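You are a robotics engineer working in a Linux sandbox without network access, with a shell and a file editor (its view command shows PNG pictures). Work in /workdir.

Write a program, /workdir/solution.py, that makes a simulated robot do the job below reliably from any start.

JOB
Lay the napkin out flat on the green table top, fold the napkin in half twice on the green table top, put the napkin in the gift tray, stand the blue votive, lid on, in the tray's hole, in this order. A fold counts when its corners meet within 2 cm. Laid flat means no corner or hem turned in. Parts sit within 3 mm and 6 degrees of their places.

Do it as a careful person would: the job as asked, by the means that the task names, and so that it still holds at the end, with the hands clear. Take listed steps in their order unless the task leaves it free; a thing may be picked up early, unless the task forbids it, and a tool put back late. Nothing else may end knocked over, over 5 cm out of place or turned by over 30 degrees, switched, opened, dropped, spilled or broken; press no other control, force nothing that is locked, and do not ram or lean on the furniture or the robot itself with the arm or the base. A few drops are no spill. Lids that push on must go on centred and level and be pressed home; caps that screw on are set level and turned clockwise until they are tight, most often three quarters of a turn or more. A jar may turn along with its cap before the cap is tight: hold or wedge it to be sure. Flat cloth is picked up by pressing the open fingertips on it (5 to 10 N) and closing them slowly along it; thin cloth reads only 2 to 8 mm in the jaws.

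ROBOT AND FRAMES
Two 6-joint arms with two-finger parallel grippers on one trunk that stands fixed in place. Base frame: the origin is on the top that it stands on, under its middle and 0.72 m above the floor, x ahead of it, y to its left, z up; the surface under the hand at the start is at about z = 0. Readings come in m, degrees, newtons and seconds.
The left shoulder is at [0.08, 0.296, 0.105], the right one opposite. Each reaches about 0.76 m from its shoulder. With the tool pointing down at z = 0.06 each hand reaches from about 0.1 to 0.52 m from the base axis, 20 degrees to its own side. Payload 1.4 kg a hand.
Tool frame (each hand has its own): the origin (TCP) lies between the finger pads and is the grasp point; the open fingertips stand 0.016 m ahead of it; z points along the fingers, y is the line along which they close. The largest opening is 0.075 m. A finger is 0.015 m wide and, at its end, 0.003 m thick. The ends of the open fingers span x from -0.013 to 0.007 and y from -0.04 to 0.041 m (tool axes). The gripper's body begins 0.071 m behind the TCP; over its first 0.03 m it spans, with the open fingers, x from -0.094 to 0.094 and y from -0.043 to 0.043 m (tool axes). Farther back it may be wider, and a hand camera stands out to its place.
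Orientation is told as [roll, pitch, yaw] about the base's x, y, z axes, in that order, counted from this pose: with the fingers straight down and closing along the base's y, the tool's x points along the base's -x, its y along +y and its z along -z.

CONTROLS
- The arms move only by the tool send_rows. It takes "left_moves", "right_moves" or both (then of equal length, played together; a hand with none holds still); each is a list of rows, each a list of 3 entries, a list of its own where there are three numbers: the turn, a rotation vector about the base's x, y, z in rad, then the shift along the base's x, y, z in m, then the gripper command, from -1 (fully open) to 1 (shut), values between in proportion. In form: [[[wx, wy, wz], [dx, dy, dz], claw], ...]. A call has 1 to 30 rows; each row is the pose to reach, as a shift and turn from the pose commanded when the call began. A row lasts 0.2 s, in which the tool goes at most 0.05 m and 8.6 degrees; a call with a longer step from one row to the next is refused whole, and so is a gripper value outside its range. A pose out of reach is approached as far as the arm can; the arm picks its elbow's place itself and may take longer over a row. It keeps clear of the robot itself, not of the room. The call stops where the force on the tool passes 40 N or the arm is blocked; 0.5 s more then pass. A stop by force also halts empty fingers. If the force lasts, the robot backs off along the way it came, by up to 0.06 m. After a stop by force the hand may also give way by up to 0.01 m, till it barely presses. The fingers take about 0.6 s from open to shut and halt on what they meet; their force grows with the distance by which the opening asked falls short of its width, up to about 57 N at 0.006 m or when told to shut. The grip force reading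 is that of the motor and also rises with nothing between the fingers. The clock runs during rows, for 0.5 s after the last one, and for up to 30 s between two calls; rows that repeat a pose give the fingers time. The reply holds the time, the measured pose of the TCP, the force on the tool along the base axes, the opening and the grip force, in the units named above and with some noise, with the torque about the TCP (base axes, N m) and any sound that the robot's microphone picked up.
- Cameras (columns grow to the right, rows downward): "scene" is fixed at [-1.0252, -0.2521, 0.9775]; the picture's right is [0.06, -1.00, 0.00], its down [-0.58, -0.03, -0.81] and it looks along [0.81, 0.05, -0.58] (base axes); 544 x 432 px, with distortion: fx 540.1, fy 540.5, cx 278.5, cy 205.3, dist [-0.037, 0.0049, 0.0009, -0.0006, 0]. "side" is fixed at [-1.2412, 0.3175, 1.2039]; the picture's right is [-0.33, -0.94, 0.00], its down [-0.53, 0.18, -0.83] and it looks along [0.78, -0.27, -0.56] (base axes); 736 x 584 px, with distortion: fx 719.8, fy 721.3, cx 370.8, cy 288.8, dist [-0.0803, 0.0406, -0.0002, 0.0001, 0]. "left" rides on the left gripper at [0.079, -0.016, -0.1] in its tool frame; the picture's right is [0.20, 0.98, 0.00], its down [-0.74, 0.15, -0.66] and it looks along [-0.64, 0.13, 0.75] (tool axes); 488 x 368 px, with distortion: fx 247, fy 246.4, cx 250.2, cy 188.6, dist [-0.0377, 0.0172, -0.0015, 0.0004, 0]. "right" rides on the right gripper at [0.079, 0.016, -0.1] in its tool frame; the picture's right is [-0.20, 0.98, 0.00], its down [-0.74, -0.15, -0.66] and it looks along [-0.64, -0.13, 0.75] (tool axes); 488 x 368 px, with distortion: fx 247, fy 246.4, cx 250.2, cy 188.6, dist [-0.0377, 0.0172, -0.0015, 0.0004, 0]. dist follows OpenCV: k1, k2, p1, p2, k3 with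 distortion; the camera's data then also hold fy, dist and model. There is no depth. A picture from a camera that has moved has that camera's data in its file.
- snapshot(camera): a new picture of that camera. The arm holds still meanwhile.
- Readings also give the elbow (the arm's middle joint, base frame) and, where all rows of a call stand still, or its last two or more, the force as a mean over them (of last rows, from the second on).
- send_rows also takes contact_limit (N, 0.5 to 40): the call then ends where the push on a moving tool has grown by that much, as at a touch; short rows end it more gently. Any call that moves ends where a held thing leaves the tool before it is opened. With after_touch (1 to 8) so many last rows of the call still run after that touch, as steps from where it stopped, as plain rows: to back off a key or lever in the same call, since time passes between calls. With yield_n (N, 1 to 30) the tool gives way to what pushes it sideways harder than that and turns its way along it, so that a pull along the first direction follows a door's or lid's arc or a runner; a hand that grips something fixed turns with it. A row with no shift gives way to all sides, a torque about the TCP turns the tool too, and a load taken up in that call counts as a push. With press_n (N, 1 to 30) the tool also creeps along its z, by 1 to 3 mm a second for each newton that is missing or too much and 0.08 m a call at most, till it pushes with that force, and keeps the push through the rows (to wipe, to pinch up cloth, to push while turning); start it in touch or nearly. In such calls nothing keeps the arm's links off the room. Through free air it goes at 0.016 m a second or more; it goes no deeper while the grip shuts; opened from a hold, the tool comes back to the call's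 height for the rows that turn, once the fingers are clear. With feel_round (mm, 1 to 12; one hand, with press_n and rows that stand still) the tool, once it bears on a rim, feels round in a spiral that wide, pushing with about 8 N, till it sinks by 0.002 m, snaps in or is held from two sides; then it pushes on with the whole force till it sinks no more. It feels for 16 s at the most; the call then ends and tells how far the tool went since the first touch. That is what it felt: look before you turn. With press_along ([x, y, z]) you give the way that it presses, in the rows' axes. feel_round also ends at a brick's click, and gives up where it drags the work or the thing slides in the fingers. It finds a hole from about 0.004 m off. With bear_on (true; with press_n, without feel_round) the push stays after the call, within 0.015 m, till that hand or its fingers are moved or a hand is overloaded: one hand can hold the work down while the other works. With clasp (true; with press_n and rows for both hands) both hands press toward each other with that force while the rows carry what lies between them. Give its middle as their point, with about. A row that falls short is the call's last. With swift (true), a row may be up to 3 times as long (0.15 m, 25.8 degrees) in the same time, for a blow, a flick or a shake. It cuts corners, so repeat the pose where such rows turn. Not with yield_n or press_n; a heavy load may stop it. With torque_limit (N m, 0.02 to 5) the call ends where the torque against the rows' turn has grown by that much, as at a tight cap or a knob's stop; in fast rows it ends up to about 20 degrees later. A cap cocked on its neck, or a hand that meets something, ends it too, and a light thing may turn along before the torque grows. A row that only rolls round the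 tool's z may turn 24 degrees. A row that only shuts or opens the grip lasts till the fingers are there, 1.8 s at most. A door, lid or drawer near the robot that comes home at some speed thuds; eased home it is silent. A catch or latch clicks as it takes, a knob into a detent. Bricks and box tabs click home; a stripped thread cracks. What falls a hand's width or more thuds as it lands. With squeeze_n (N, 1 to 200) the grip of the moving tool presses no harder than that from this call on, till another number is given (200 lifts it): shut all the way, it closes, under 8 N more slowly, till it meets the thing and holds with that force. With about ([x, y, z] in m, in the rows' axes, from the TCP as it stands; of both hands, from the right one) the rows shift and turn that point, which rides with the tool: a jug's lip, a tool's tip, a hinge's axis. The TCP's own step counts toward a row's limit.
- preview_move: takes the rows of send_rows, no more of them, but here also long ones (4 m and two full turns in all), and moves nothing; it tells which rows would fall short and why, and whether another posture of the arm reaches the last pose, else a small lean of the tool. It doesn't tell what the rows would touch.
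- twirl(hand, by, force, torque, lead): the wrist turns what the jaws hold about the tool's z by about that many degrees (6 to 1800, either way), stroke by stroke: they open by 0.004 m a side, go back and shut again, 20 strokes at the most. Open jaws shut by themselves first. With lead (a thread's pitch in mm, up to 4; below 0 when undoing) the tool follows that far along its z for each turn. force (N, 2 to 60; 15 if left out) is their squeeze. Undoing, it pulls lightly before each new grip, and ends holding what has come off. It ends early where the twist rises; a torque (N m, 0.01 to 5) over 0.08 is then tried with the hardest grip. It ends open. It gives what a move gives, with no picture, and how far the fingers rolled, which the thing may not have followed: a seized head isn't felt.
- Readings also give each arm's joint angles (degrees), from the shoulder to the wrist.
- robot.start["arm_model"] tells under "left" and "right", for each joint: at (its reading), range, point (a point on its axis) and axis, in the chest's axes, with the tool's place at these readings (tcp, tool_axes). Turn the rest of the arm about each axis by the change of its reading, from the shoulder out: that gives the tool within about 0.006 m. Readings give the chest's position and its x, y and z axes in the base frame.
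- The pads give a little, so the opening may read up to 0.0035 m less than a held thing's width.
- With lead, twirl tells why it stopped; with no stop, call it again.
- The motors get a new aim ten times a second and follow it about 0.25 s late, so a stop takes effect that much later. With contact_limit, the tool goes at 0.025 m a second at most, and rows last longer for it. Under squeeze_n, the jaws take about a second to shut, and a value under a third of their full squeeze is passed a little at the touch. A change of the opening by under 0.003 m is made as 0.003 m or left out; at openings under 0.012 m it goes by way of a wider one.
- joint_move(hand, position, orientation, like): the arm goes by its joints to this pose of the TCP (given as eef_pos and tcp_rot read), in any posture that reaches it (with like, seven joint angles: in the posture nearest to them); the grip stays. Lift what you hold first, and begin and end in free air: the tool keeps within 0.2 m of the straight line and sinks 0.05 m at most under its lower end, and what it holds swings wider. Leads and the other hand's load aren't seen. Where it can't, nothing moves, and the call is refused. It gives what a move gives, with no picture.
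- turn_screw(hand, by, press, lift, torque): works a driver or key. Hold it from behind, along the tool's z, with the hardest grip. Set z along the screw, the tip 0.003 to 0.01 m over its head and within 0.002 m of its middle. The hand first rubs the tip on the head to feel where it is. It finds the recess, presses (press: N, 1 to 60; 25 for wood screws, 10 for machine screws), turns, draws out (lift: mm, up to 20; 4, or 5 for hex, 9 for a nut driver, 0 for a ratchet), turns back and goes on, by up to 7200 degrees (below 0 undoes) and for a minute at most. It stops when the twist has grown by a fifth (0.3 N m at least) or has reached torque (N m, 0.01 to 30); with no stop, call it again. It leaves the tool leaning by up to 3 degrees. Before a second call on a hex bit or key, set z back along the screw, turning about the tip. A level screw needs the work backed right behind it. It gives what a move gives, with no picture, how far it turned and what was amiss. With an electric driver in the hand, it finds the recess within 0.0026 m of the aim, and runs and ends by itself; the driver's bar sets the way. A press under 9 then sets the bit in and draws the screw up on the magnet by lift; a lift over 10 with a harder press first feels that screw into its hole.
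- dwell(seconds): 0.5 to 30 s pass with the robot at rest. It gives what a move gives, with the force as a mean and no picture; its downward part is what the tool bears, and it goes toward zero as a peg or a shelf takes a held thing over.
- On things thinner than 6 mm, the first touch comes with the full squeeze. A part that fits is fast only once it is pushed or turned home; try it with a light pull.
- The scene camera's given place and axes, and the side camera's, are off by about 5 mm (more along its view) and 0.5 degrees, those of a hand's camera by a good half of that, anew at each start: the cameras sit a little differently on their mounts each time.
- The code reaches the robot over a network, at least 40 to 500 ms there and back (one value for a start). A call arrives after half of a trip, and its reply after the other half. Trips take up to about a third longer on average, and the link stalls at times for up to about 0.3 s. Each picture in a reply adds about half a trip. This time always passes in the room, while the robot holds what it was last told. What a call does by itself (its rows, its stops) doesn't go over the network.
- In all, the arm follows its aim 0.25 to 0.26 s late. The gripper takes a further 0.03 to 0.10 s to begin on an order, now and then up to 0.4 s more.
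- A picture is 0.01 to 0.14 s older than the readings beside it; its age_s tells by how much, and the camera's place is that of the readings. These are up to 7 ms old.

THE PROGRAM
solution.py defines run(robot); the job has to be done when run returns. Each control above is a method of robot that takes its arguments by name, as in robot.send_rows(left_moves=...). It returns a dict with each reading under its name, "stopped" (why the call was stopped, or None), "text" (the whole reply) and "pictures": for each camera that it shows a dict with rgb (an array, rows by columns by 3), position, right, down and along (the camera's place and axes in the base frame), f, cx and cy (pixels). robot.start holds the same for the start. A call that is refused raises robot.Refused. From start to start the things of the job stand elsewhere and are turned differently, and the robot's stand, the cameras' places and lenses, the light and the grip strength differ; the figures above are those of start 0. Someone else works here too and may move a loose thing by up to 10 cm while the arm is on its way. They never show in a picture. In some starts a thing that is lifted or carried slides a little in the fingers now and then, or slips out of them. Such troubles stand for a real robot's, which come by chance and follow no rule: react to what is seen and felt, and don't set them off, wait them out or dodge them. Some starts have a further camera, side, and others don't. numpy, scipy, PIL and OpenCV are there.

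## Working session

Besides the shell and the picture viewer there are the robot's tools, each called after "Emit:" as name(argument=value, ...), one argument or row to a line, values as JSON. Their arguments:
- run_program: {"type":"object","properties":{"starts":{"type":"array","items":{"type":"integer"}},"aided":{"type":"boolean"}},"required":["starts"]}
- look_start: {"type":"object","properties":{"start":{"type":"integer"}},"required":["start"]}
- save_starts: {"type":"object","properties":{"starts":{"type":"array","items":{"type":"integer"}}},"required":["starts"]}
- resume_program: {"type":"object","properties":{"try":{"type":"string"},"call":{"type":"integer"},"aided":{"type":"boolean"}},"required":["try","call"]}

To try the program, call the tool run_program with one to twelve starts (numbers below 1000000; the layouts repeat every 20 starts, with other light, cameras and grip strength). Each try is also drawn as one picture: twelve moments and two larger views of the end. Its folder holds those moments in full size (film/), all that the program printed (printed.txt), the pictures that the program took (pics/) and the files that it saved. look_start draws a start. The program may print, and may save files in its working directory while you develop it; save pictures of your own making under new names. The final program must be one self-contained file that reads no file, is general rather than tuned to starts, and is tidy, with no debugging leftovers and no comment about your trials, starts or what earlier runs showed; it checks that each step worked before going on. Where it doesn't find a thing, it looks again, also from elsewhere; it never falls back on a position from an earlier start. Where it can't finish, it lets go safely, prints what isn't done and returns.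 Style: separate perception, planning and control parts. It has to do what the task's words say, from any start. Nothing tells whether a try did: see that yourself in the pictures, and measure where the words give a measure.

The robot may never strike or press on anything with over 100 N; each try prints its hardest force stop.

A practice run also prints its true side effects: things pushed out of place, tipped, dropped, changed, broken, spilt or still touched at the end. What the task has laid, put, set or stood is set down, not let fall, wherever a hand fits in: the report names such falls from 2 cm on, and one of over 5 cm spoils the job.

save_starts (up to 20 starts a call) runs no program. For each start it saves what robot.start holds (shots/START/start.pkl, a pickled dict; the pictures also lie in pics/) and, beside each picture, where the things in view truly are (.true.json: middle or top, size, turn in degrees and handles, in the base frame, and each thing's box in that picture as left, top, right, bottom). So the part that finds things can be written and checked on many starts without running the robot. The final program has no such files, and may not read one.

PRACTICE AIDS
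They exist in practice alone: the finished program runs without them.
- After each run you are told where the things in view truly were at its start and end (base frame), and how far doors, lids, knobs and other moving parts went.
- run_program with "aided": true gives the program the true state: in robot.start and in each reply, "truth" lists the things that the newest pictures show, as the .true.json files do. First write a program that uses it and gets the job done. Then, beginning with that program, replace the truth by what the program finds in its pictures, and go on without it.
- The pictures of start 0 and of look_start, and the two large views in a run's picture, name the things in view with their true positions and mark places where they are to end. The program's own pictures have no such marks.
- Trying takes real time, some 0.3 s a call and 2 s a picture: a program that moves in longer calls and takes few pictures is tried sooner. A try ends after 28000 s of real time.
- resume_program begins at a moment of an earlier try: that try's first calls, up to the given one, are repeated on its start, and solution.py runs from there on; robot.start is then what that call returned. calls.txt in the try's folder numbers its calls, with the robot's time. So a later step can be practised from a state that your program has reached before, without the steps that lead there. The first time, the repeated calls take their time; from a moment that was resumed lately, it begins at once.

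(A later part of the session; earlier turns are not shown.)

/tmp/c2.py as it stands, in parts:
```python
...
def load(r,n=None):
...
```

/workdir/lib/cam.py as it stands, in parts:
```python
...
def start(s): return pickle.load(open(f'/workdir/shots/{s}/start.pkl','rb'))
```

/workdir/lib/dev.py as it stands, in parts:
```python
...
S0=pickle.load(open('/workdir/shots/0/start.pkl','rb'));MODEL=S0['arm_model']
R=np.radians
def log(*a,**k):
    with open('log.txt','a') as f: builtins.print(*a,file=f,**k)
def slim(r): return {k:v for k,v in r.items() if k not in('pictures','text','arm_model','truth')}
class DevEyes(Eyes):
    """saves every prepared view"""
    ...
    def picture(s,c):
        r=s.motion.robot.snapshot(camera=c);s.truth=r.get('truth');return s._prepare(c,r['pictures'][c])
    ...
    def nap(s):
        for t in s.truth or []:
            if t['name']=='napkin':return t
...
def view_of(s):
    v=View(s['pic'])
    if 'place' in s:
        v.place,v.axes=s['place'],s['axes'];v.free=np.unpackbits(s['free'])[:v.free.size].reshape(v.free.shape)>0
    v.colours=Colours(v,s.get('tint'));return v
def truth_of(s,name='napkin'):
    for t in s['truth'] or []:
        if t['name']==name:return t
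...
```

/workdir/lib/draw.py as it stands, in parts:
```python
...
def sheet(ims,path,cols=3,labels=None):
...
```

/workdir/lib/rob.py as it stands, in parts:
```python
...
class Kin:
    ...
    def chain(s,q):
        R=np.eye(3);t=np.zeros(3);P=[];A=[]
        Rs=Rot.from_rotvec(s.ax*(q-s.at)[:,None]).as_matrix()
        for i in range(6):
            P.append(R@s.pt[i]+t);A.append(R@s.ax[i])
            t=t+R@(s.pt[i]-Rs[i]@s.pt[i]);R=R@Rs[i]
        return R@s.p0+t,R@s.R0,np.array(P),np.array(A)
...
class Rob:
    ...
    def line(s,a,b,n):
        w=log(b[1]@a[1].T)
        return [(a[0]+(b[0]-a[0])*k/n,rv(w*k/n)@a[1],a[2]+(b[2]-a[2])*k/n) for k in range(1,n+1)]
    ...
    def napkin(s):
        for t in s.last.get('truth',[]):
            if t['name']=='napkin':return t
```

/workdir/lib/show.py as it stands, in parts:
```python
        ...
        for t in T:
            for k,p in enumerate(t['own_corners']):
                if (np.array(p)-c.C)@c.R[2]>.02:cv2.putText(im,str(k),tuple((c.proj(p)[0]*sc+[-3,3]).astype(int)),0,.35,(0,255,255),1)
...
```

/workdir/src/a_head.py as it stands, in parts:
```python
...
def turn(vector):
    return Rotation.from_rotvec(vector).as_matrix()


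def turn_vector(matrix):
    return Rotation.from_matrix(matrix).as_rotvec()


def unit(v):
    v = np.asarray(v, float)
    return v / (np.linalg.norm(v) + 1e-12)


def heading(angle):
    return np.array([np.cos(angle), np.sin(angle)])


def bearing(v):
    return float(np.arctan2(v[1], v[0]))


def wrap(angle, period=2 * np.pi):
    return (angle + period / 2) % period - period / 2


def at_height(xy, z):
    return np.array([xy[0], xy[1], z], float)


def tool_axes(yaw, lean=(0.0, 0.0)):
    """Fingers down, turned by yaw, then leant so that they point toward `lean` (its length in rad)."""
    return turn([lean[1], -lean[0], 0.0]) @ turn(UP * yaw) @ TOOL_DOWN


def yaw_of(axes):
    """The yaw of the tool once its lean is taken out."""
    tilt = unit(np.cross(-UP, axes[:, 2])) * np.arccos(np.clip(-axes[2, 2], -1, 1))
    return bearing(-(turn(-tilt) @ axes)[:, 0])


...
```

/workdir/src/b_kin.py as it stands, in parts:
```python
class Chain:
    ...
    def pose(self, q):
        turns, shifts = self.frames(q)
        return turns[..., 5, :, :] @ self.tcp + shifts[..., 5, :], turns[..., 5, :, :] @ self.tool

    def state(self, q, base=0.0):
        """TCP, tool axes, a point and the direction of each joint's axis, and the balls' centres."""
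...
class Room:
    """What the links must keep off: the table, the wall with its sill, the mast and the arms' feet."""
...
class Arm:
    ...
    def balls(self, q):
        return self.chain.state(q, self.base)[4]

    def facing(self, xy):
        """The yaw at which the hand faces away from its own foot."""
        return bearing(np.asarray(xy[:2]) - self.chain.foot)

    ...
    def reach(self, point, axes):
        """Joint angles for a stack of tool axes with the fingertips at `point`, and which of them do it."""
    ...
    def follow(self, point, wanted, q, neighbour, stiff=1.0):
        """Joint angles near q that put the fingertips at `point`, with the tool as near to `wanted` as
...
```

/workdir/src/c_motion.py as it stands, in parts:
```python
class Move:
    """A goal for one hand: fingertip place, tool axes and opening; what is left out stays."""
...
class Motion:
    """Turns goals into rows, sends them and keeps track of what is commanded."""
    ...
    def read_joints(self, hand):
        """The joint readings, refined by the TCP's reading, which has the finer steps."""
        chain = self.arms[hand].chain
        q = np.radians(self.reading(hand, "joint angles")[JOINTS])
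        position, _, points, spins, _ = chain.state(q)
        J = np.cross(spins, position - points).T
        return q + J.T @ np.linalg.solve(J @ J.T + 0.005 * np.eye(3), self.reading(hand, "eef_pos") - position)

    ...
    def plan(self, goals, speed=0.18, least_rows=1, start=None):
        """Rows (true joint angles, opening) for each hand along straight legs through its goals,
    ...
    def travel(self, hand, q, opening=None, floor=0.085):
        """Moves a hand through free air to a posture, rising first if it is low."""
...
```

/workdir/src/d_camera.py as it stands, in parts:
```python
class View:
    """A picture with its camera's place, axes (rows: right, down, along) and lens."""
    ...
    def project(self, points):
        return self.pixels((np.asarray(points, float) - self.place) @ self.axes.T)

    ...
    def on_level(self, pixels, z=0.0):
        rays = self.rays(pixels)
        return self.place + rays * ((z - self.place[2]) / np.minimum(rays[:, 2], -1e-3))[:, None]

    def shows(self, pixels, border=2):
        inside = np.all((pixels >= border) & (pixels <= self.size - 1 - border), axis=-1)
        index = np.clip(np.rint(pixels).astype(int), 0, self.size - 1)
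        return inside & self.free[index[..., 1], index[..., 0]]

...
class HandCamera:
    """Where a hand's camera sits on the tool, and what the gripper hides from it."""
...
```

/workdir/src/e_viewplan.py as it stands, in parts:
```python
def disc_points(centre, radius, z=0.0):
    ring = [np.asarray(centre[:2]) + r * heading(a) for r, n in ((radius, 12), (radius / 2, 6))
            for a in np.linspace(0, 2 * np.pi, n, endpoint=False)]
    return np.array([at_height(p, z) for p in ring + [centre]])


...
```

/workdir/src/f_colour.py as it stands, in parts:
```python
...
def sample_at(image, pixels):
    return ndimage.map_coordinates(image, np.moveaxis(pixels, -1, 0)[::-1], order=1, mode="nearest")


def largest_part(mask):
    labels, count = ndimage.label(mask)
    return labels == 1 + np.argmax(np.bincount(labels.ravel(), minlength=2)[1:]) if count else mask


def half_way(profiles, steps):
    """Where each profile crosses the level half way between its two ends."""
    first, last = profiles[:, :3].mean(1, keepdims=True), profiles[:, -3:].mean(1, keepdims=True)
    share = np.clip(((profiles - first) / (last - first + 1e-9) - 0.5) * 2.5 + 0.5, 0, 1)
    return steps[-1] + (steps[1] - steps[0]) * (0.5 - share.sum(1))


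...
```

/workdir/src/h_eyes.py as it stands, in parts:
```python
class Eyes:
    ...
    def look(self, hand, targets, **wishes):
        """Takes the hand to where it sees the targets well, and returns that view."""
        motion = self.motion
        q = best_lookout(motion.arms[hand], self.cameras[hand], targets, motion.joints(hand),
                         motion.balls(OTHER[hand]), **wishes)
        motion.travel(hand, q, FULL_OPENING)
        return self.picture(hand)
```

View /workdir/view/a.png

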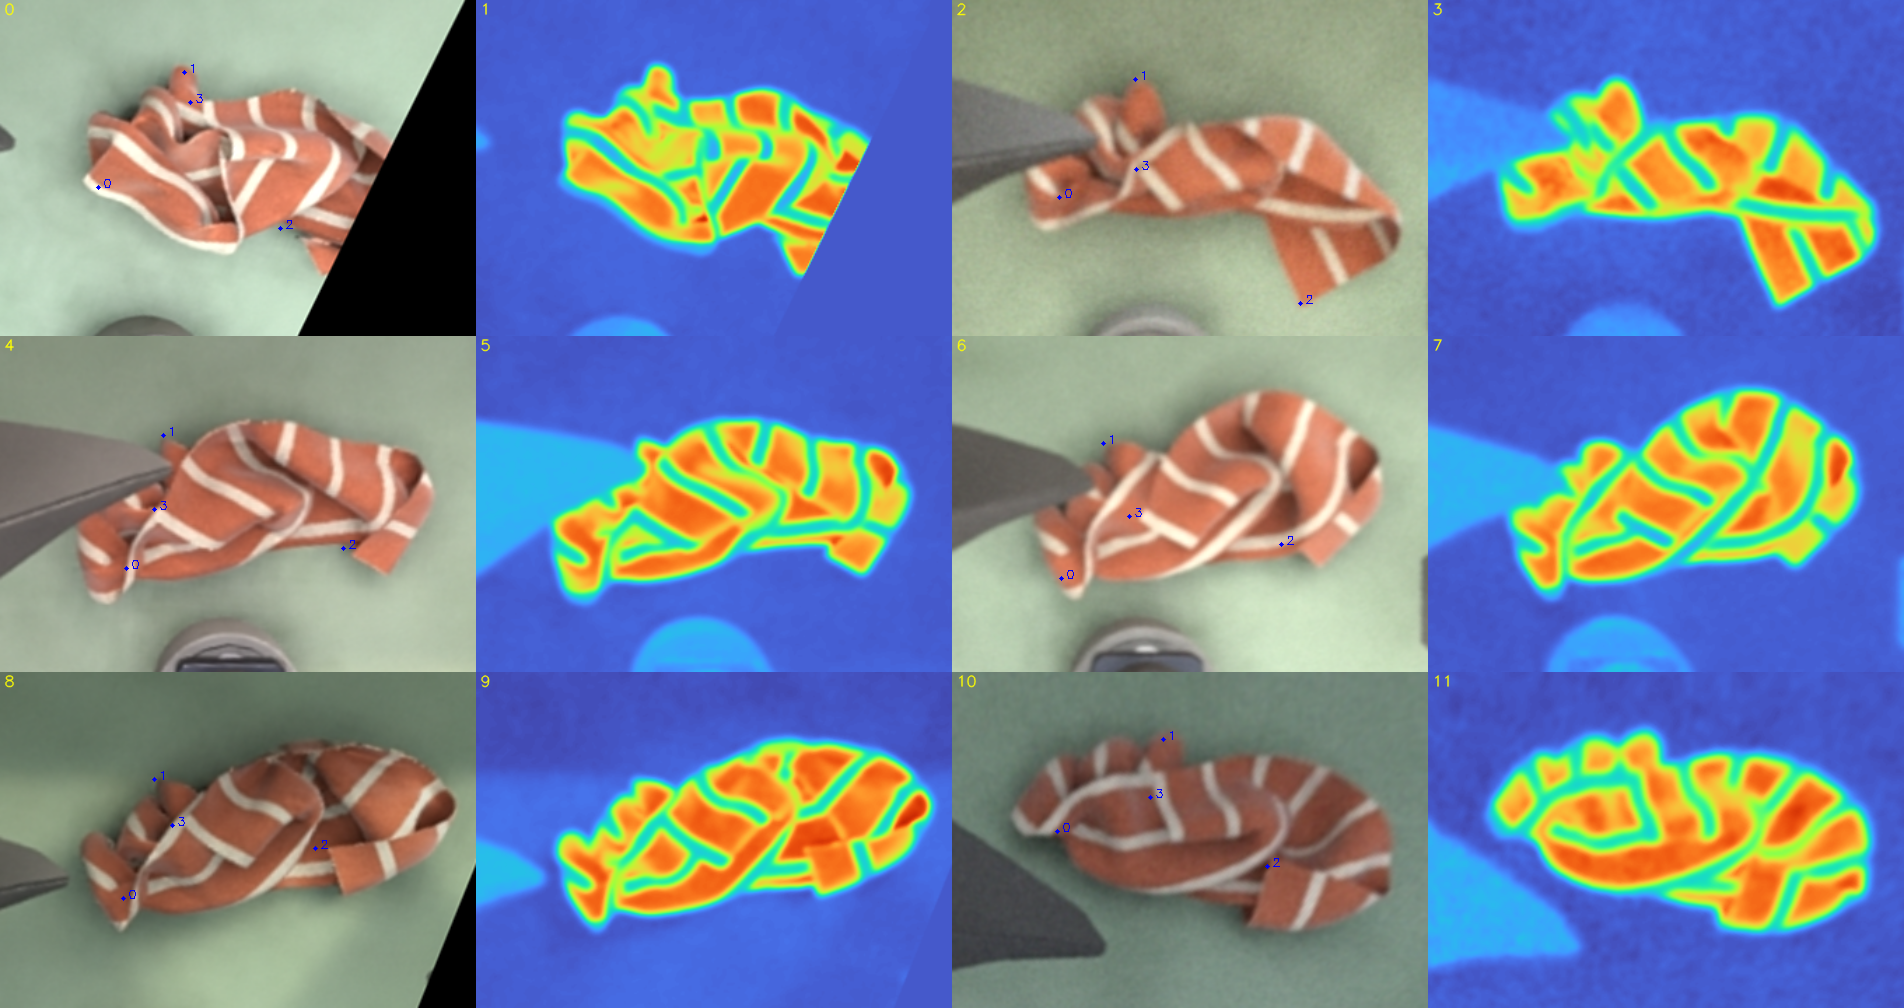

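```bash
cd /workdir; cat > src/i_cloth.py <<'E'
SIDE = 0.30                              # the napkin
STRIPE_PERIOD, STRIPE_WIDTH = 0.0375, 0.0094


class TopView:
    """A picture laid onto a level plane, one cell a millimetre; x runs along the columns."""

    CELL = 0.001

    def __init__(self, view, centre, reach, z=0.001):
        self.view, self.z = view, z
        self.origin = np.asarray(centre[:2], float) - reach
        steps = np.arange(0, 2 * reach, self.CELL)
        self.points = np.dstack(np.meshgrid(steps + self.origin[0], steps + self.origin[1], [z]))
        self.pixels = view.project(self.points).astype(np.float32)
        self.seen = view.shows(self.pixels)
        self.red, self.blue, self.light = (self.layer(x) for x in (view.colours.red, view.colours.blue, view.colours.light))

    def layer(self, image):
        return cv2.remap(image, self.pixels, None, cv2.INTER_LINEAR)

    def at(self, layer, xy):
        return sample_at(layer.astype(np.float32, copy=False), (np.asarray(xy) - self.origin) / self.CELL)

    def outline(self, mask):
        """The mask's outer contours, anticlockwise, with points a millimetre apart."""
        loops = []
        for contour in cv2.findContours(mask.astype(np.uint8), cv2.RETR_EXTERNAL, cv2.CHAIN_APPROX_NONE)[0]:
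            if len(contour) > 40:
                points = ndimage.gaussian_filter1d(contour[::-1, 0] * self.CELL + self.origin, 1.2, axis=0, mode="wrap")
                arc = np.r_[0, np.cumsum(np.linalg.norm(np.diff(points, axis=0), axis=1))]
                even = np.arange(0, arc[-1], self.CELL)
                loops.append(np.c_[np.interp(even, arc, points[:, 0]), np.interp(even, arc, points[:, 1])])
        return loops


class Corner:
    """A pointed place of the cloth's outline. `sides` are the directions of its two edges, the
    cloth lying to the left of the first; `score` tells how much it looks like a corner of the napkin."""

    def __init__(self, point, sides, score, hem, hemmed_side, eye):
        self.point, self.sides, self.score = point, sides, score
        self.hem, self.hemmed_side = hem, hemmed_side     # white hem or not; the side that the stripes run along
        self.eye = eye
        self.height = 0.0

    @property
    def inward(self):
        return unit(self.sides.sum(0))


class ClothView(TopView):
    """The napkin in one picture."""

    def __init__(self, view, centre, reach, open_table, z=0.001):
        super().__init__(view, centre, reach, z)
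        self.seen &= open_table(self.points, view.place)
        orange = (self.red > 0.5) & (self.blue > -0.45 * self.red) & self.seen
        orange = cv2.morphologyEx(orange.astype(np.uint8), cv2.MORPH_OPEN, np.ones((3, 3), np.uint8))
        near = cv2.distanceTransform(1 - orange, cv2.DIST_L2, 3) < 0.016 / self.CELL
        self.cloth = ndimage.binary_opening((self.red > 0.135) & near & self.seen, iterations=2)
        self.table = self.seen & (self.red < 0.135)
        self.area = self.cloth.sum() * self.CELL ** 2

    def edge_line(self, points):
        """A point and the direction of the line through a piece of outline, and how far the piece strays from it."""
        along = unit(points[-1] - points[0])
        outward, steps = np.array([along[1], -along[0]]), np.arange(-0.005, 0.0041, 0.0005)
        points = points + half_way(self.at(self.red, points[:, None] + steps[:, None] * outward), steps)[:, None] * outward
        middle = points.mean(0)
        direction = np.linalg.svd(points - middle, full_matrices=False)[2][0]
        direction *= np.sign(direction @ along)
        return middle, direction, float(np.std((points - middle) @ [-direction[1], direction[0]]))

    def corners(self):
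        found = []
        for loop in self.outline(self.cloth):
            ahead, behind = np.roll(loop, -11, 0) - loop, np.roll(loop, 11, 0) - loop
            angle = (np.arctan2(behind[:, 1], behind[:, 0]) - np.arctan2(ahead[:, 1], ahead[:, 0])) % (2 * np.pi)
            for i in np.nonzero((angle == ndimage.minimum_filter1d(angle, 21, mode="wrap")) & (angle < np.radians(135)))[0]:
                around = np.roll(loop, 30 - i, 0)[:61]
                outside = loop[i] + 0.006 * np.array([heading(a) for a in np.linspace(0, 6.28, 12)])
                if len(around) == 61 and self.at(self.seen, outside).min() > 0.5:
                    found.append(self._judge(around))
        return sorted(found, key=lambda c: -c.score)

    def _judge(self, around):
        """The corner at the middle of 61 points of outline."""
        (a, first, stray_a), (b, second, stray_b) = self.edge_line(around[35:50]), self.edge_line(around[11:26])
        sides, apex = np.array([first, -second]), around[30]
        angle = (bearing(sides[1]) - bearing(sides[0])) % (2 * np.pi)
        point = apex
        if np.radians(50) < angle < np.radians(140):
            point = a + first * np.linalg.solve(np.c_[first, second], b - a)[0]
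        blunt = max((apex - point) @ unit(sides.sum(0)), 0.0)
        if blunt > 0.004:
            point = apex
        steps = np.arange(0.003, 0.046, 0.0015)
        u, v = np.meshgrid(steps, steps, indexing="ij")
        patch = point + u[..., None] * sides[0] + v[..., None] * sides[1]
        red = self.at(self.red, patch)
        whiteness = np.clip((np.percentile(red, 75) * 0.93 - red) / 0.36, 0, 1)
        weight = np.exp(-(u * u + v * v) / (2 * 0.02 ** 2)) * self.at(self.seen, patch)
        missing = np.average(red < 0.135, weights=weight + 1e-9)
        fits = []
        for hemmed_side, depth in enumerate((v, u)):
            for hem in (True, False):
                phase = wrap((depth if hem else -depth) - STRIPE_WIDTH / 2, STRIPE_PERIOD)
                phase = np.where(hem | (depth > STRIPE_WIDTH), phase, 1.0)
                white = np.clip((STRIPE_WIDTH / 2 - np.abs(phase)) / 0.004 + 0.5, 0, 1)
                fits.append((np.average(np.abs(white - whiteness), weights=weight + 1e-9), hem, hemmed_side))
        misfit, hem, hemmed_side = min(fits)
        faults = np.array([(angle - np.pi / 2) / np.radians(14), blunt / 0.002, max(stray_a, stray_b) / 0.0009,
                           misfit / 0.2, missing / 0.2])
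        corner = Corner(point, sides, float(1 / (1 + 0.25 * faults @ faults) ** 2), hem, hemmed_side, self.view.place)
        corner.faults = faults
        return corner
E
cat >> src/h_eyes.py <<'E'

    def open_table(self, points, eye):
        """Which points lie on the table, and are not hidden from `eye` by the mast or the arms' feet."""
        x, y = points[..., 0], points[..., 1]
        x0, x1, y0, y1 = self.calibration.extent
        free = (x > x0 + 0.005) & (x < x1 - 0.005) & (y > y0 + 0.005) & (y < y1 - 0.005)
        for arm in self.motion.arms.values():
            free &= (np.abs(x - arm.chain.foot[0]) > 0.039) | (np.abs(y - arm.chain.foot[1]) > 0.104)
        for z in (0.0, 0.02, 0.04):
            shadow = eye[:2] * z / (z - eye[2])
            free &= np.hypot(x - shadow[0], y - shadow[1]) > (Room.MAST_FOOT_RADIUS + 0.003) * eye[2] / (eye[2] - z)
        return free
E
cat > lib/cview.py <<'E'
from dev import *
from draw import sheet
class FakeEyes(Eyes):
    def __init__(s,dy=0):
        class Rb: start=S0
        s.motion=Motion(Rb,MODEL);s.calibration=type('K',(),dict(extent=np.array([-.052,.446,-1.005+dy,.366+dy])))
FE=FakeEyes()
def draw_cloth(cv,corners=(),T=None,sc=1.0,box=None,txt=True):
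    im=cv.layer(cv.view.rgb).copy();im[~cv.seen]//=2
    im=cv2.resize(im,None,fx=sc,fy=sc,interpolation=cv2.INTER_CUBIC)
    im=np.ascontiguousarray(im.transpose(1,0,2)[::-1,::-1]);N=im.shape[0]
    def px(p): q=(np.asarray(p[:2])-cv.origin)/cv.CELL*sc;return (int(N-1-q[1]),int(N-1-q[0]))
    for c in corners:
        col=(255,255,0) if c.score>.5 else (0,255,255) if c.score>.25 else (90,90,90)
        for k,s in enumerate(c.sides): cv2.line(im,px(c.point),px(c.point+s*.02),(0,0,0) if k==c.hemmed_side and c.score>.25 else col,1,cv2.LINE_AA)
        if c.score>.1 and txt: cv2.putText(im,f"{c.score:.2f}{'W' if c.hem else 'O'}",tuple(np.add(px(c.point-c.inward*.016),[-20,4]).tolist()),0,.38,col,1,cv2.LINE_AA)
    if T:
        for k,p in enumerate(T['own_corners']):
            p=np.array(p);e=cv.view.place;g=e+(p-e)*(e[2]-cv.z)/(e[2]-p[2]);q=px(g);cv2.circle(im,q,2,(0,0,255),-1);cv2.putText(im,f'{k}'+(f'^{p[2]*1000:.0f}' if p[2]>.005 else ''),(q[0]+4,q[1]-3),0,.38,(0,0,255),1,cv2.LINE_AA)
    if box is not None:
        a,b=px([box[1],box[3]]),px([box[0],box[2]]);im=im[max(a[1],0):b[1],max(a[0],0):b[0]]
    return im
E
cat > /tmp/c6.py <<'E'
import sys; sys.path.insert(0,'/workdir/lib')
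from cview import *
D=pickle.load(open('/workdir/data/calib8.pkl','rb'));ims=[]
for r in range(8):
  for h in HANDS:
    s=[s for s in D if s['run']==r and s['tag']=='far' and s['cam']==h][4];v=view_of(s);T=truth_of(s);c=np.array(T['centre'])
    t=time.time();cv=ClothView(v,c,.2,FE.open_table);cs=cv.corners()
    print(r,h,round(time.time()-t,2),[(round(k.score,2),k.faults.round(1).tolist()) for k in cs[:2]])
    ims.append(draw_cloth(cv,cs,T,1.4,[c[0]-.11,c[0]+.11,c[1]-.17,c[1]+.17]))
sheet(ims,'/workdir/view/a.png',4)
E
python /tmp/c6.py
```

```text
0 left 0.02 [(0.59, [0.5, 0.4, 0.1, 0.8, 0.0])]
0 right 0.02 [(0.64, [0.4, 0.2, 0.1, 0.9, 0.0]), (0.55, [0.2, 0.8, 0.3, 0.7, 0.0])]
1 left 0.02 [(0.72, [-0.5, 0.5, 0.1, 0.5, 0.0]), (0.24, [0.9, 0.7, 0.3, 1.7, 0.0])]
1 right 0.02 [(0.8, [-0.4, 0.4, 0.0, 0.3, 0.0]), (0.23, [1.1, 0.6, 0.3, 1.6, 0.1])]
2 left 0.02 [(0.71, [0.5, 0.3, 0.0, 0.6, 0.0]), (0.22, [0.3, 1.1, 0.6, 1.7, 0.2])]
2 right 0.03 [(0.68, [0.4, 0.6, 0.1, 0.6, 0.2]), (0.41, [-1.1, 0.2, 0.1, 0.6, 0.7])]
3 left 0.03 [(0.63, [-0.1, 0.6, 0.1, 0.8, 0.0]), (0.45, [0.4, 1.1, 0.3, 0.7, 0.0])]
3 right 0.02 []
4 left 0.02 [(0.34, [-0.3, 0.4, 0.7, 1.5, 0.1]), (0.17, [1.5, 0.3, 1.3, 1.2, 0.3])]
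4 right 0.02 [(0.36, [-0.3, 0.1, 0.8, 1.4, 0.1]), (0.17, [1.8, 0.2, 1.2, 1.1, 0.1])]
5 left 0.02 [(0.39, [0.1, 0.4, 0.6, 1.4, 0.1]), (0.03, [4.0, 0.0, 1.0, 1.3, 0.2])]
5 right 0.02 [(0.36, [-0.1, 0.5, 0.8, 1.3, 0.1])]
6 left 0.02 [(0.22, [0.0, 2.0, 0.5, 0.5, 0.0]), (0.18, [2.1, 0.1, 0.0, 0.9, 0.0])]
6 right 0.02 [(0.24, [1.3, 0.7, 0.4, 1.4, 0.1]), (0.09, [-1.1, 2.7, 0.2, 0.8, 0.0])]
7 left 0.02 [(0.27, [0.1, 1.5, 0.6, 1.0, 0.0]), (0.06, [3.1, 0.0, 1.0, 1.2, 0.0])]
7 right 0.02 [(0.31, [0.1, 1.3, 0.3, 1.1, 0.0]), (0.13, [2.1, 0.4, 0.4, 1.5, 0.2])]
```

View /workdir/view/a.png

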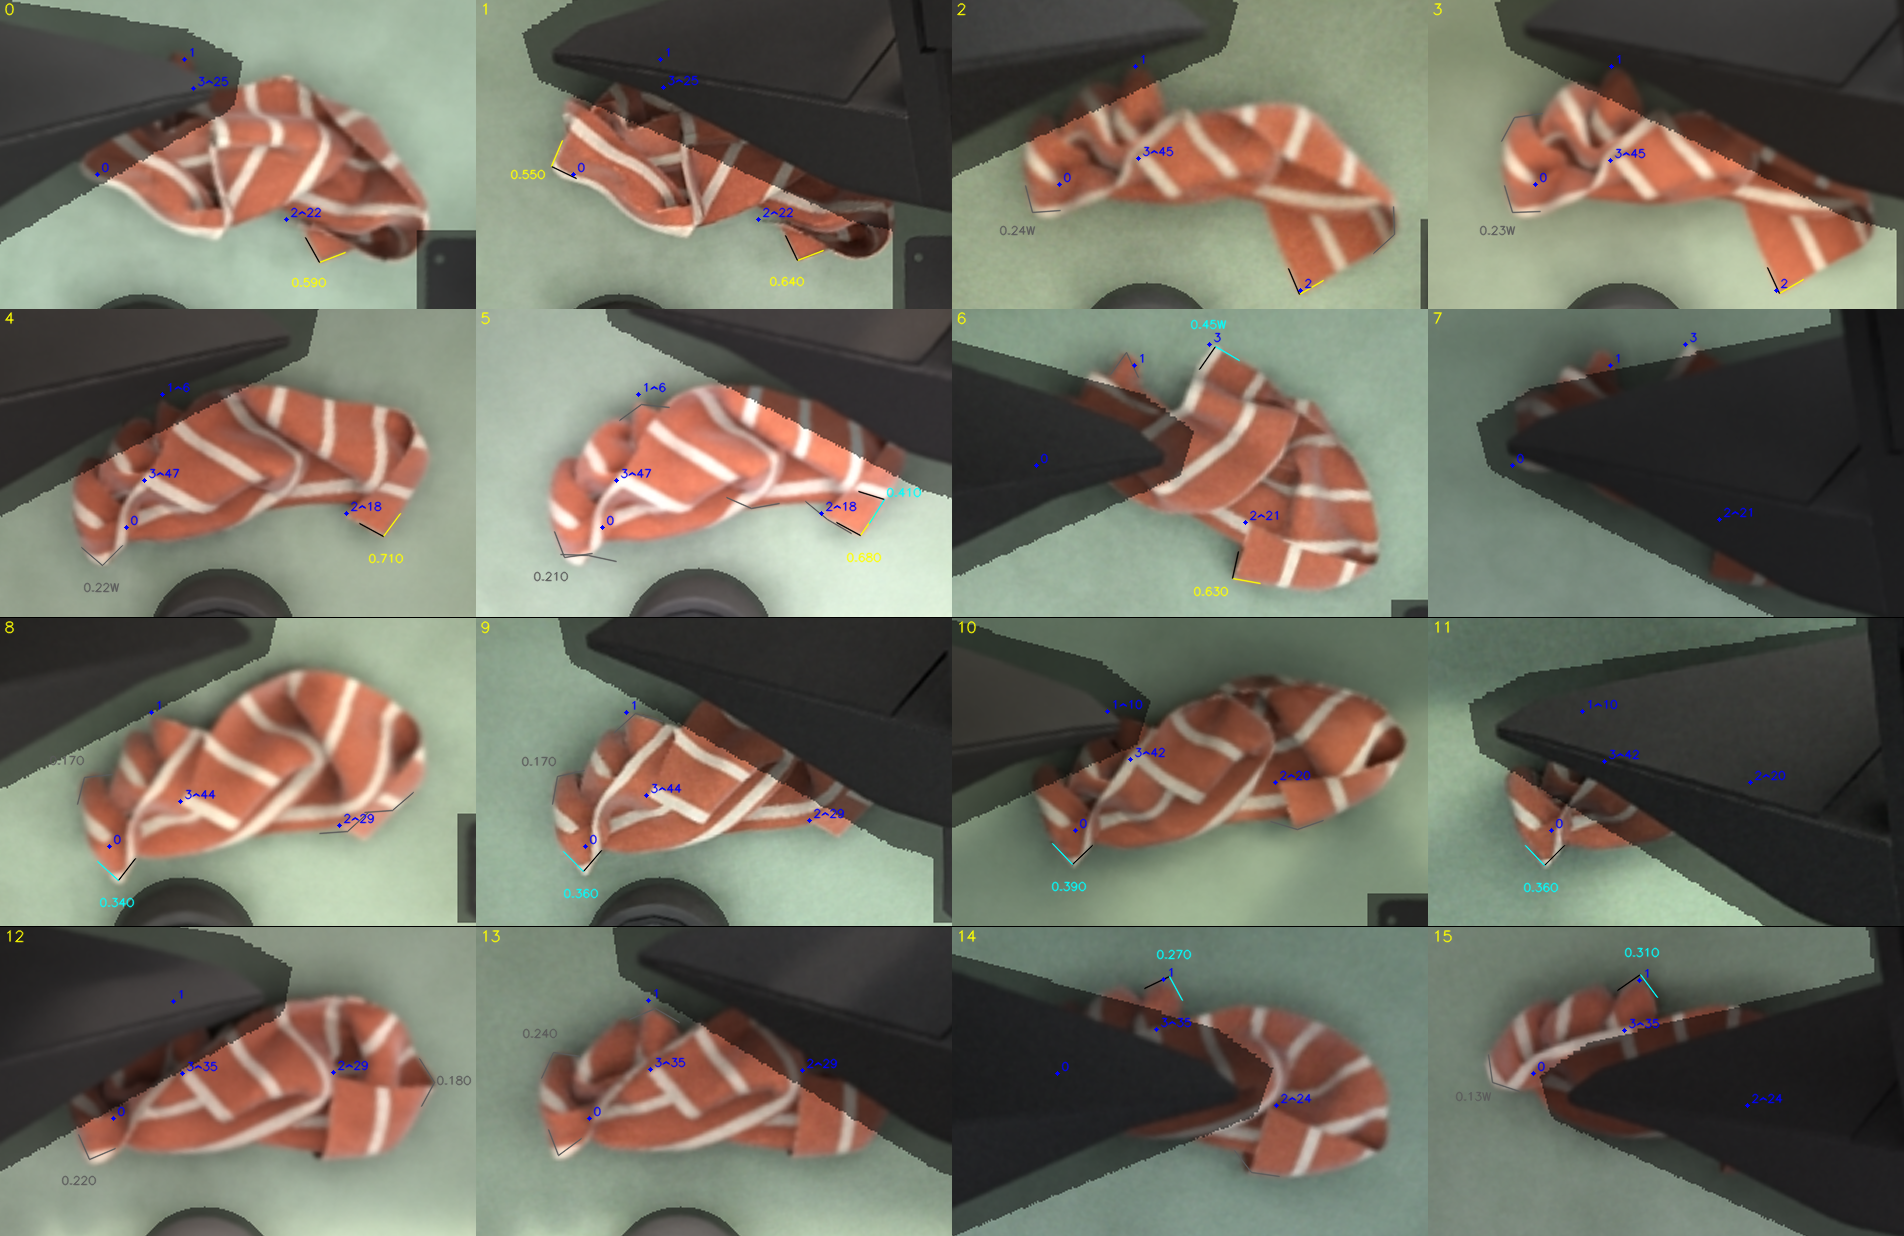

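```bash
cd /workdir; cat >> src/i_cloth.py <<'E'


class ClothMap:
    """The napkin as several pictures show it together."""

    def __init__(self, centre, reach, open_table):
        self.centre, self.reach, self.open_table = centre, reach, open_table
        self.views = []

    def add(self, view):
        latest = ClothView(view, self.centre, self.reach, self.open_table)
        self.views.append(latest)
        self.table = np.any([v.table for v in self.views], axis=0)
        self.cloth = np.any([v.cloth for v in self.views], axis=0) & ~self.table
        if self.cloth.any():
            self.cloth &= largest_part(ndimage.binary_dilation(self.cloth, iterations=25))
        self.points = latest.points[self.cloth]
        self.area = self.cloth.sum() * latest.CELL ** 2

    def unseen_rim(self):
        """Points next to the cloth that no picture has shown yet."""
        grid = self.views[0]
        rim = ndimage.binary_dilation(self.cloth, iterations=10) & ~np.any([v.seen for v in self.views], axis=0)
        points = grid.points[rim]
        return points[self.open_table(points, np.array([0.2, 0.0, 1.0]))]

    def corners(self):
        """All pictures' corners, best first, each only once."""
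        kept = []
        for corner in sorted((c for v in self.views for c in v.corners()), key=lambda c: -c.score):
            if all(np.linalg.norm(corner.point - k.point) > 0.014 for k in kept):
                kept.append(corner)
        return kept
E
cat > src/j_grip.py <<'E'
class Grips:
    """The postures in which a hand can pinch at a point with both fingertips on the table."""

    LEANS = np.radians([0, 8, -8, 16, -16, 24, -24, 31, -31, 38, -38, 45, -45, 52, -52])

    def __init__(self, arm, point, yaws, yaw_costs, neighbour=None):
        yaws, leans = (x.ravel() for x in np.meshgrid(yaws, self.LEANS))
        costs = np.tile(yaw_costs, len(self.LEANS)) + (leans / np.radians(35)) ** 2
        axes = turn(yaws[:, None] * UP) @ TOOL_DOWN @ turn(leans[:, None] * [0.0, 1.0, 0.0])
        q, reached = arm.reach(at_height(point, 0.004), axes)
        clearance = arm.clearance(q, neighbour)
        costs += 0.3 * (q[:, 5] / np.radians(100)) ** 4 + np.maximum(0.01 - clearance, 0) * 20
        order = [i for i in np.argsort(costs) if reached[i] and clearance[i] > 0]
        self.q, self.axes, self.yaws, self.costs = q[order], axes[order], yaws[order], costs[order]

    def __len__(self):
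        return len(self.q)


def best_grip_pair(arms, grips):
    """Indices of the cheapest two grips, one for each hand, that leave room between the arms; and their cost."""
    left, right = grips["left"], grips["right"]
    if not len(left) or not len(right):
        return None
    radii = arms["left"].chain.ball_radius
    a, b = arms["left"].balls(left.q[:90]), arms["right"].balls(right.q[:90])
    room = np.array([(np.linalg.norm(balls[:, None] - b[:, None], axis=-1) - radii[:, None] - radii).min((1, 2)) for balls in a])
    cost = np.where(room > Arm.NEIGHBOUR_MARGIN + 0.008, left.costs[:90, None] + right.costs[:90], np.inf)
    i, j = np.unravel_index(np.argmin(cost), cost.shape)
    return ({"left": i, "right": j}, cost[i, j]) if np.isfinite(cost[i, j]) else None
E
cat > lib/exp.py <<'E'
from dev import *
L,Rr='left','right';SG={L:1,Rr:-1}
YAWS=np.radians(np.arange(0,360,15))
class X:
    def __init__(s,robot):
        st=robot.start
        s.m=m=Motion(robot,MODEL)
        if 'arm_model' not in st:
            K=pickle.load(open(RESUME[0],'rb'))
            for h in HANDS:
                o=m.reply[h+'_opening'];m.opening[h]=0 if o<.012 else o
            s.e=e=DevEyes.__new__(DevEyes);e.motion=m;e.shots=[];e.tag='';e.truth=st.get('truth');e.tints,e.room,e.calibration=K
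            e.cameras=e.calibration.cameras;m.arms.update(e.calibration.arms);e.calibration.arms=m.arms
        else: s.e=DevEyes(m,st)
        s.rel={}
    def save(s): pickle.dump((s.e.tints,s.e.room,s.e.calibration),open('calib.pkl','wb'))
    def park(s,h):
        m=s.m;p=np.array([.2,SG[h]*.42,.16]);a=m.arms[h]
        if np.linalg.norm(m.aim(h)[0]-p)>.01:
            r=m.travel(h,a.reach(p,tool_axes(a.facing(p),.2*heading(a.facing(p)))[None])[0][0],FULL_OPENING)
            if r: log('park',r)
    def survey(s,first,targets,tag=''):
        e=s.e;e.tag=tag;M=ClothMap([.2,0],.36,e.open_table);h=first
        for k in range(3):
            s.park(OTHER[h]);M.add(e.look(h,targets));rim=M.unseen_rim()
            if len(rim)<60 and M.area>.005 and(k or tag!='first'):break
            pts=M.points[::max(1,len(M.points)//12)]
            targets=np.vstack([pts,rim[::max(1,len(rim)//24)]]) if len(rim)>=60 else pts
            if tag=='first':h=OTHER[h]
        s.save();cs=M.corners();T=e.nap()
        for c in cs:
            c.true=None
            if T:
                P=np.array(T['own_corners']);G=c.eye+(P-c.eye)*((c.eye[2]-.001)/(c.eye[2]-P[:,2:]));d=np.linalg.norm(G[:,:2]-c.point,axis=1)
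                if d.min()<.009:c.true=int(d.argmin())
        log('SURVEY',tag,s.m.reply['clock'],'views',[v.view.index for v in M.views],'area %.2f'%(M.area/.09),T and (T['lies_open'],T['own_corners']),'\n    ',[(round(c.score,2),c.true,'W' if c.hem else 'O',c.hemmed_side) for c in cs if c.score>.2 or c.true is not None])
        return M,cs
    def grips(s,h,c,end=None,end_inward=None,depth=.015,nb=None):
        a=s.m.arms[h];th=bearing(c.inward);yaws=YAWS+th
        cost=.6*np.sin(wrap(yaws+np.pi/2-th,np.pi))**2
        if end is not None:
            cost=cost+(np.maximum(np.abs(wrap(yaws-th+end_inward-a.facing(end)))-R(70),0)/R(60))**2
        return Grips(a,c.point+depth*c.inward,yaws,cost,nb)
    def pinch(s,h,c,q,opening=.022,depth=.015,force=6):
        m=s.m;a=m.arms[h];p,ax=a.tip(q)
        qh,miss=a.follow(at_height(p,.09),ax,q,m.balls(OTHER[h]))
        r=m.travel(h,qh,FULL_OPENING)
        if r: log('travel',r,miss);return False
        s.e.tag='close';cv=ClothView(s.e.picture(h),c.point,.07,s.e.open_table)
        near=[k for k in cv.corners() if np.linalg.norm(k.point-c.point)<.025]
        if near:
            k=min(near,key=lambda k:np.linalg.norm(k.point-c.point)-.02*k.score);log('  close',h,'shift',(1000*(k.point-c.point)).round(1),'score %.2f->%.2f'%(c.score,k.score));c=k
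        else: log('  close',h,'not seen')
        p=c.point+depth*c.inward;s.rel[h]=yaw_of(ax)-bearing(c.inward)
        lift=.005*abs(ax[2,0])
        r=m.go({h:[Move(at_height(p,.05),ax,opening),Move(at_height(p,.007+lift))]},speed=.12)
        if r: log('  down',r)
        m.go({h:Move(at_height(p,-.008))},speed=.025,contact_limit=4);z=m.tip(h)[0][2]
        m.go({h:[Move(),Move(opening=opening/2),Move(opening=0)]},least_rows=3,rest=1,press_n=force,press_along=[0,0,-1])
        log('  pinch',h,m.reply['clock'],'at',p,'lean %.0f'%np.degrees(np.arcsin(ax[2,0])),'rel %.0f'%np.degrees(wrap(s.rel[h]+np.pi/2)),'touch %.4f'%z,'tip',m.tip(h)[0],'open',m.reply[h+'_opening'],m.reply[h+'_gripper_force'])
        return True
    def yaw(s,h,xy,inward):
        f=s.m.arms[h].facing(xy);return f+np.clip(wrap(inward+s.rel[h]-f),-R(105),R(105))
    def release(s,hs,opening=.03):
        m=s.m;m.go({h:Move(opening=opening) for h in hs},least_rows=3)
        m.go({h:Move(m.aim(h)[0]+[0,0,.05]) for h in hs},speed=.1)
    def streak(s,h):
        m=s.m;sg=SG[h];x=.22;p=m.aim(h)[0];th=-sg*np.pi/2
        top=[x,-sg*.17,.46];end=[x,sg*.23,.004];ax=lambda p:tool_axes(s.yaw(h,p,th))
        r=m.go({h:[Move(at_height(p,.12)),Move(top,ax(top))]},speed=.22,rest=1);log('  top',r,m.reply[h+'_opening'],s.e.motion.reply.get('truth') and [t['own_corners'] for t in m.reply['truth'] if t['name']=='napkin'])
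        r=m.go({h:[Move([x,-sg*.13,.38]),Move([x,sg*.19,.04],ax(end)),Move(end)]},speed=.22)
        if r:log('  streak',r)
        s.release([h])
    def spread(s,far,sep=.255):
        m=s.m;P={h:m.aim(h)[0] for h in HANDS};mid=(P[L]+P[Rr])/2;d=(P[L]-P[Rr])[:2];ang=wrap(bearing(d)-np.pi/2);w=np.linalg.norm(d)
        x0,x1=(.09,.39) if far else (.37,.085)
        th={h:(SG[h]*-R(135) if far else SG[h]*-R(45)) for h in HANDS};goals={h:[] for h in HANDS}
        def add(c,z,a,w,turned=True):
            for h in HANDS:
                p=at_height(np.asarray(c[:2])+SG[h]*w/2*heading(np.pi/2+a),z);goals[h].append(Move(p,tool_axes(s.yaw(h,p,th[h]+a)) if turned else None))
        add(mid,.05,ang,w,False)
        for k in(1/3,2/3,1):add(mid[:2]+(np.array([x0,0])-mid[:2])*k,.05+.28*min(1,1.3*k),ang*(1-k),w+(sep-w)*min(1,2*k))
        r=m.go(goals,speed=.2,rest=2);log('  hang',r,m.plan({h:Move() for h in HANDS})[1],[m.reply[h+'_opening'] for h in HANDS],[m.reply[h+'_force'] for h in HANDS])
        s.e.tag='hang';s.e.picture('scene');log('   ',s.e.nap() and s.e.nap()['own_corners'])
        goals={h:[] for h in HANDS}
        for k,z in((.12,.27),(.5,.16),(.85,.04),(1,.008)):add([x0+(x1-x0)*k,0],z,0,sep)
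        r=m.go(goals,speed=.2);log('  laid',r,[m.tip(h)[0] for h in HANDS])
        s.release(HANDS)
    def pair(s,a,b):
        best=None
        for cl,cr in((a,b),(b,a)):
            shared=cl.hemmed_side if cl.hem==cr.hem else 1-cl.hemmed_side;far=shared==1
            if cl.point[1]-cr.point[1]<-.3*np.linalg.norm(cl.point-cr.point):continue
            G={h:s.grips(h,c,[.39 if far else .085,SG[h]*.13],SG[h]*-R(135 if far else 45)) for h,c in((L,cl),(Rr,cr))}
            r=best_grip_pair(s.m.arms,G)
            if r and(best is None or r[1]<best[0]):best=(r[1],far,{L:cl,Rr:cr},{h:G[h].q[r[0][h]] for h in HANDS})
        return best
RESUME=[None]
E
cat > solution.py <<'E'
import sys; sys.path.insert(0,'/workdir/lib')
from exp import *
def run(robot):
    x=X(robot);m=x.m;e=x.e
    S=ClothView(e.scene,[.2,0],.36,e.open_table,z=.02);c=S.points[S.cloth].mean(0)
    targets=disc_points(c,.15);h=L;tag='first'
    for op in range(4):
        M,cs=x.survey(h,targets,tag);tag=f'op{op}'
        if op==3:break
        T=[c for c in cs if c.true is not None and c.score>.3]
        pairs=[x.pair(a,b) for i,a in enumerate(T) for b in T[:i] if (a.true-b.true)%2];log('  pairs',[p and (round(p[0],1),p[1]) for p in pairs]);pairs=[p for p in pairs if p]
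        if pairs:
            _,far,C,Q=min(pairs,key=lambda p:p[0]);log('SPREAD far',far,[(C[h].true,C[h].hem,C[h].hemmed_side) for h in HANDS])
            first=h if m.aim(h)[0][2]>.17 else OTHER[h]
            if not all(x.pinch(k,C[k],Q[k]) for k in(first,OTHER[first])):break
            x.spread(far);targets=disc_points([.24,0],.2)
        else:
            opts=[(G.costs[0]*.1-c.score,k,c,G.q[0]) for c in cs[:3] for k in HANDS for G in[x.grips(k,c,[.22,SG[k]*.23],-SG[k]*np.pi/2)] if len(G)]
            _,h,c,q=min(opts,key=lambda o:o[0]);log('STREAK',h,c.true,round(c.score,2));x.park(OTHER[h])
            if not x.pinch(h,c,q):break
            x.streak(h);targets=np.array([[.22+dx,y,0] for dx in(-.08,0,.08) for y in np.linspace(-.22,.22,7)])
E
cat > lib/fake.py <<'E'
"""kinematic stand-in for the robot: checks rows and returns saved pictures"""
from dev import *
class Fake:
    class Refused(Exception):pass
    def __init__(s,n=0):
        s.start=pickle.load(open(f'/workdir/shots/{n}/start.pkl','rb'));s.m=Motion(s,MODEL);s.r=slim(s.start);s.q={h:s.m.read_joints(h) for h in HANDS};s.worst=1
        s.cams={h:HandCamera(View(s.start['pictures'][h]),*s.m.arms[h].chain.pose(s.q[h])) for h in HANDS}
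        for a in s.m.arms.values():a.room=Room(3,[])if 0 else Room(3,[np.array([5,5.])])
    def send_rows(s,left_moves=None,right_moves=None,**o):
        for h,rows in(('left',left_moves),('right',right_moves)):
            if not rows:continue
            a=s.m.arms[h];p0,r0=a.chain.pose(s.q[h]);pp,pr=p0,r0;assert len(rows)<=30
            for w,d,c in rows:
                p,r=p0+d,turn(w)@r0;assert np.linalg.norm(p-pp)<.05 and np.linalg.norm(turn_vector(r@pr.T))<R(8.6);pp,pr=p,r
                for _ in range(8):
                    pos,ax,pts,sp,_b=a.chain.state(s.q[h]);J=np.vstack([np.cross(sp,pos-pts).T,sp.T]);s.q[h]=s.q[h]+np.linalg.lstsq(J,np.r_[p-pos,turn_vector(r@ax.T)],rcond=1e-3)[0]
                if 'contact_limit' in o and a.tip(s.q[h])[0][2]<.003:break
            s.r[h+'_eef_pos']=list(a.chain.pose(s.q[h])[0]);s.r[h+'_joint angles']=list(np.insert(np.degrees(s.q[h]),2,0));s.r[h+'_opening']=max((1-c)/2*.075,.0015)
        s.r['clock']=round(s.r['clock']+.2*len(left_moves or right_moves)+.7,1);s.r['stopped']='touch' if 'contact_limit' in o else None
        return dict(s.r)
    def snapshot(s,camera):
        p=dict(s.start['pictures'][camera])
        if camera in HANDS:
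            pos,ax=s.m.arms[camera].chain.pose(s.q[camera]);c=s.cams[camera];p['position']=pos+ax@c.place;p['right'],p['down'],p['along']=c.axes@ax.T
            v=View(p);u=np.dstack(np.meshgrid(np.arange(488.),np.arange(368.)));P=v.on_level(u.reshape(-1,2)).reshape(368,488,3)
            img=np.zeros((368,488,3),np.uint8)+np.uint8([150,140,135]);img[(P[...,0]>-.052)&(P[...,0]<.446)&(P[...,1]>-1.005)&(P[...,1]<.366)]=[140,158,138]
            cen,ang=s.napkin;Q=(P[...,:2]-cen)@np.array([heading(ang),heading(ang+np.pi/2)]).T+.15;ins=np.all((Q>0)&(Q<.3),-1)
            img[ins]=[200,105,80];img[ins&(Q[...,0]%.0375<.0094)]=[225,205,190];p['rgb']=cv2.GaussianBlur(img,(0,0),.8)
        return dict(pictures={camera:p})
    napkin=(np.array([.22,0]),.05)
E
mkdir -p /tmp/w; cd /tmp/w; cat > t.py <<'E'
import sys; sys.path[:0]=['/workdir/lib','/workdir']
from fake import *; from exp import *
import os
if os.path.exists('log.txt'):os.remove('log.txt')
rb=Fake();x=X(rb);m=x.m;t=time.time()
M,cs=x.survey(L,disc_points([.22,0],.2),'first')
for i,j in((0,1),(0,2),(0,3),(1,2),(1,3),(2,3)):
    a,b=cs[i],cs[j]
    if np.linalg.norm(a.point-b.point)>.35:continue
    P=x.pair(a,b);log('pair',a.point,b.point,P and P[:2])
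    if not P:continue
    _,far,C,Q=P
    x.park(L);x.park(Rr)
    for k in HANDS:x.pinch(k,C[k],Q[k])
    x.spread(far)
for h in HANDS:
    x.park(OTHER[h]);c=cs[0];G=x.grips(h,c,[.22,SG[h]*.23],-SG[h]*np.pi/2)
    if len(G):x.pinch(h,c,G.q[0]);x.streak(h)
log(time.time()-t,m.reply['clock'])
E
python t.py; cut -c1-200 log.txt
```

```text
SURVEY first 16.8 views [3, 4, 5] area 1.03 None 
     [(0.97, None, 'O', 0), (0.94, None, 'O', 1), (0.88, None, 'O', 1), (0.7, None, 'O', 0), (0.46, None, 'W', 1), (0.46, None, 'W', 0)]
pair [ 0.374 -0.141] [0.359 0.16 ] None
pair [ 0.374 -0.141] [0.366 0.147] None
pair [ 0.374 -0.141] [ 0.386 -0.177] None
pair [0.359 0.16 ] [0.366 0.147] None
pair [0.359 0.16 ] [ 0.386 -0.177] None
pair [0.366 0.147] [ 0.386 -0.177] None
1.4661850929260254 19.3
```

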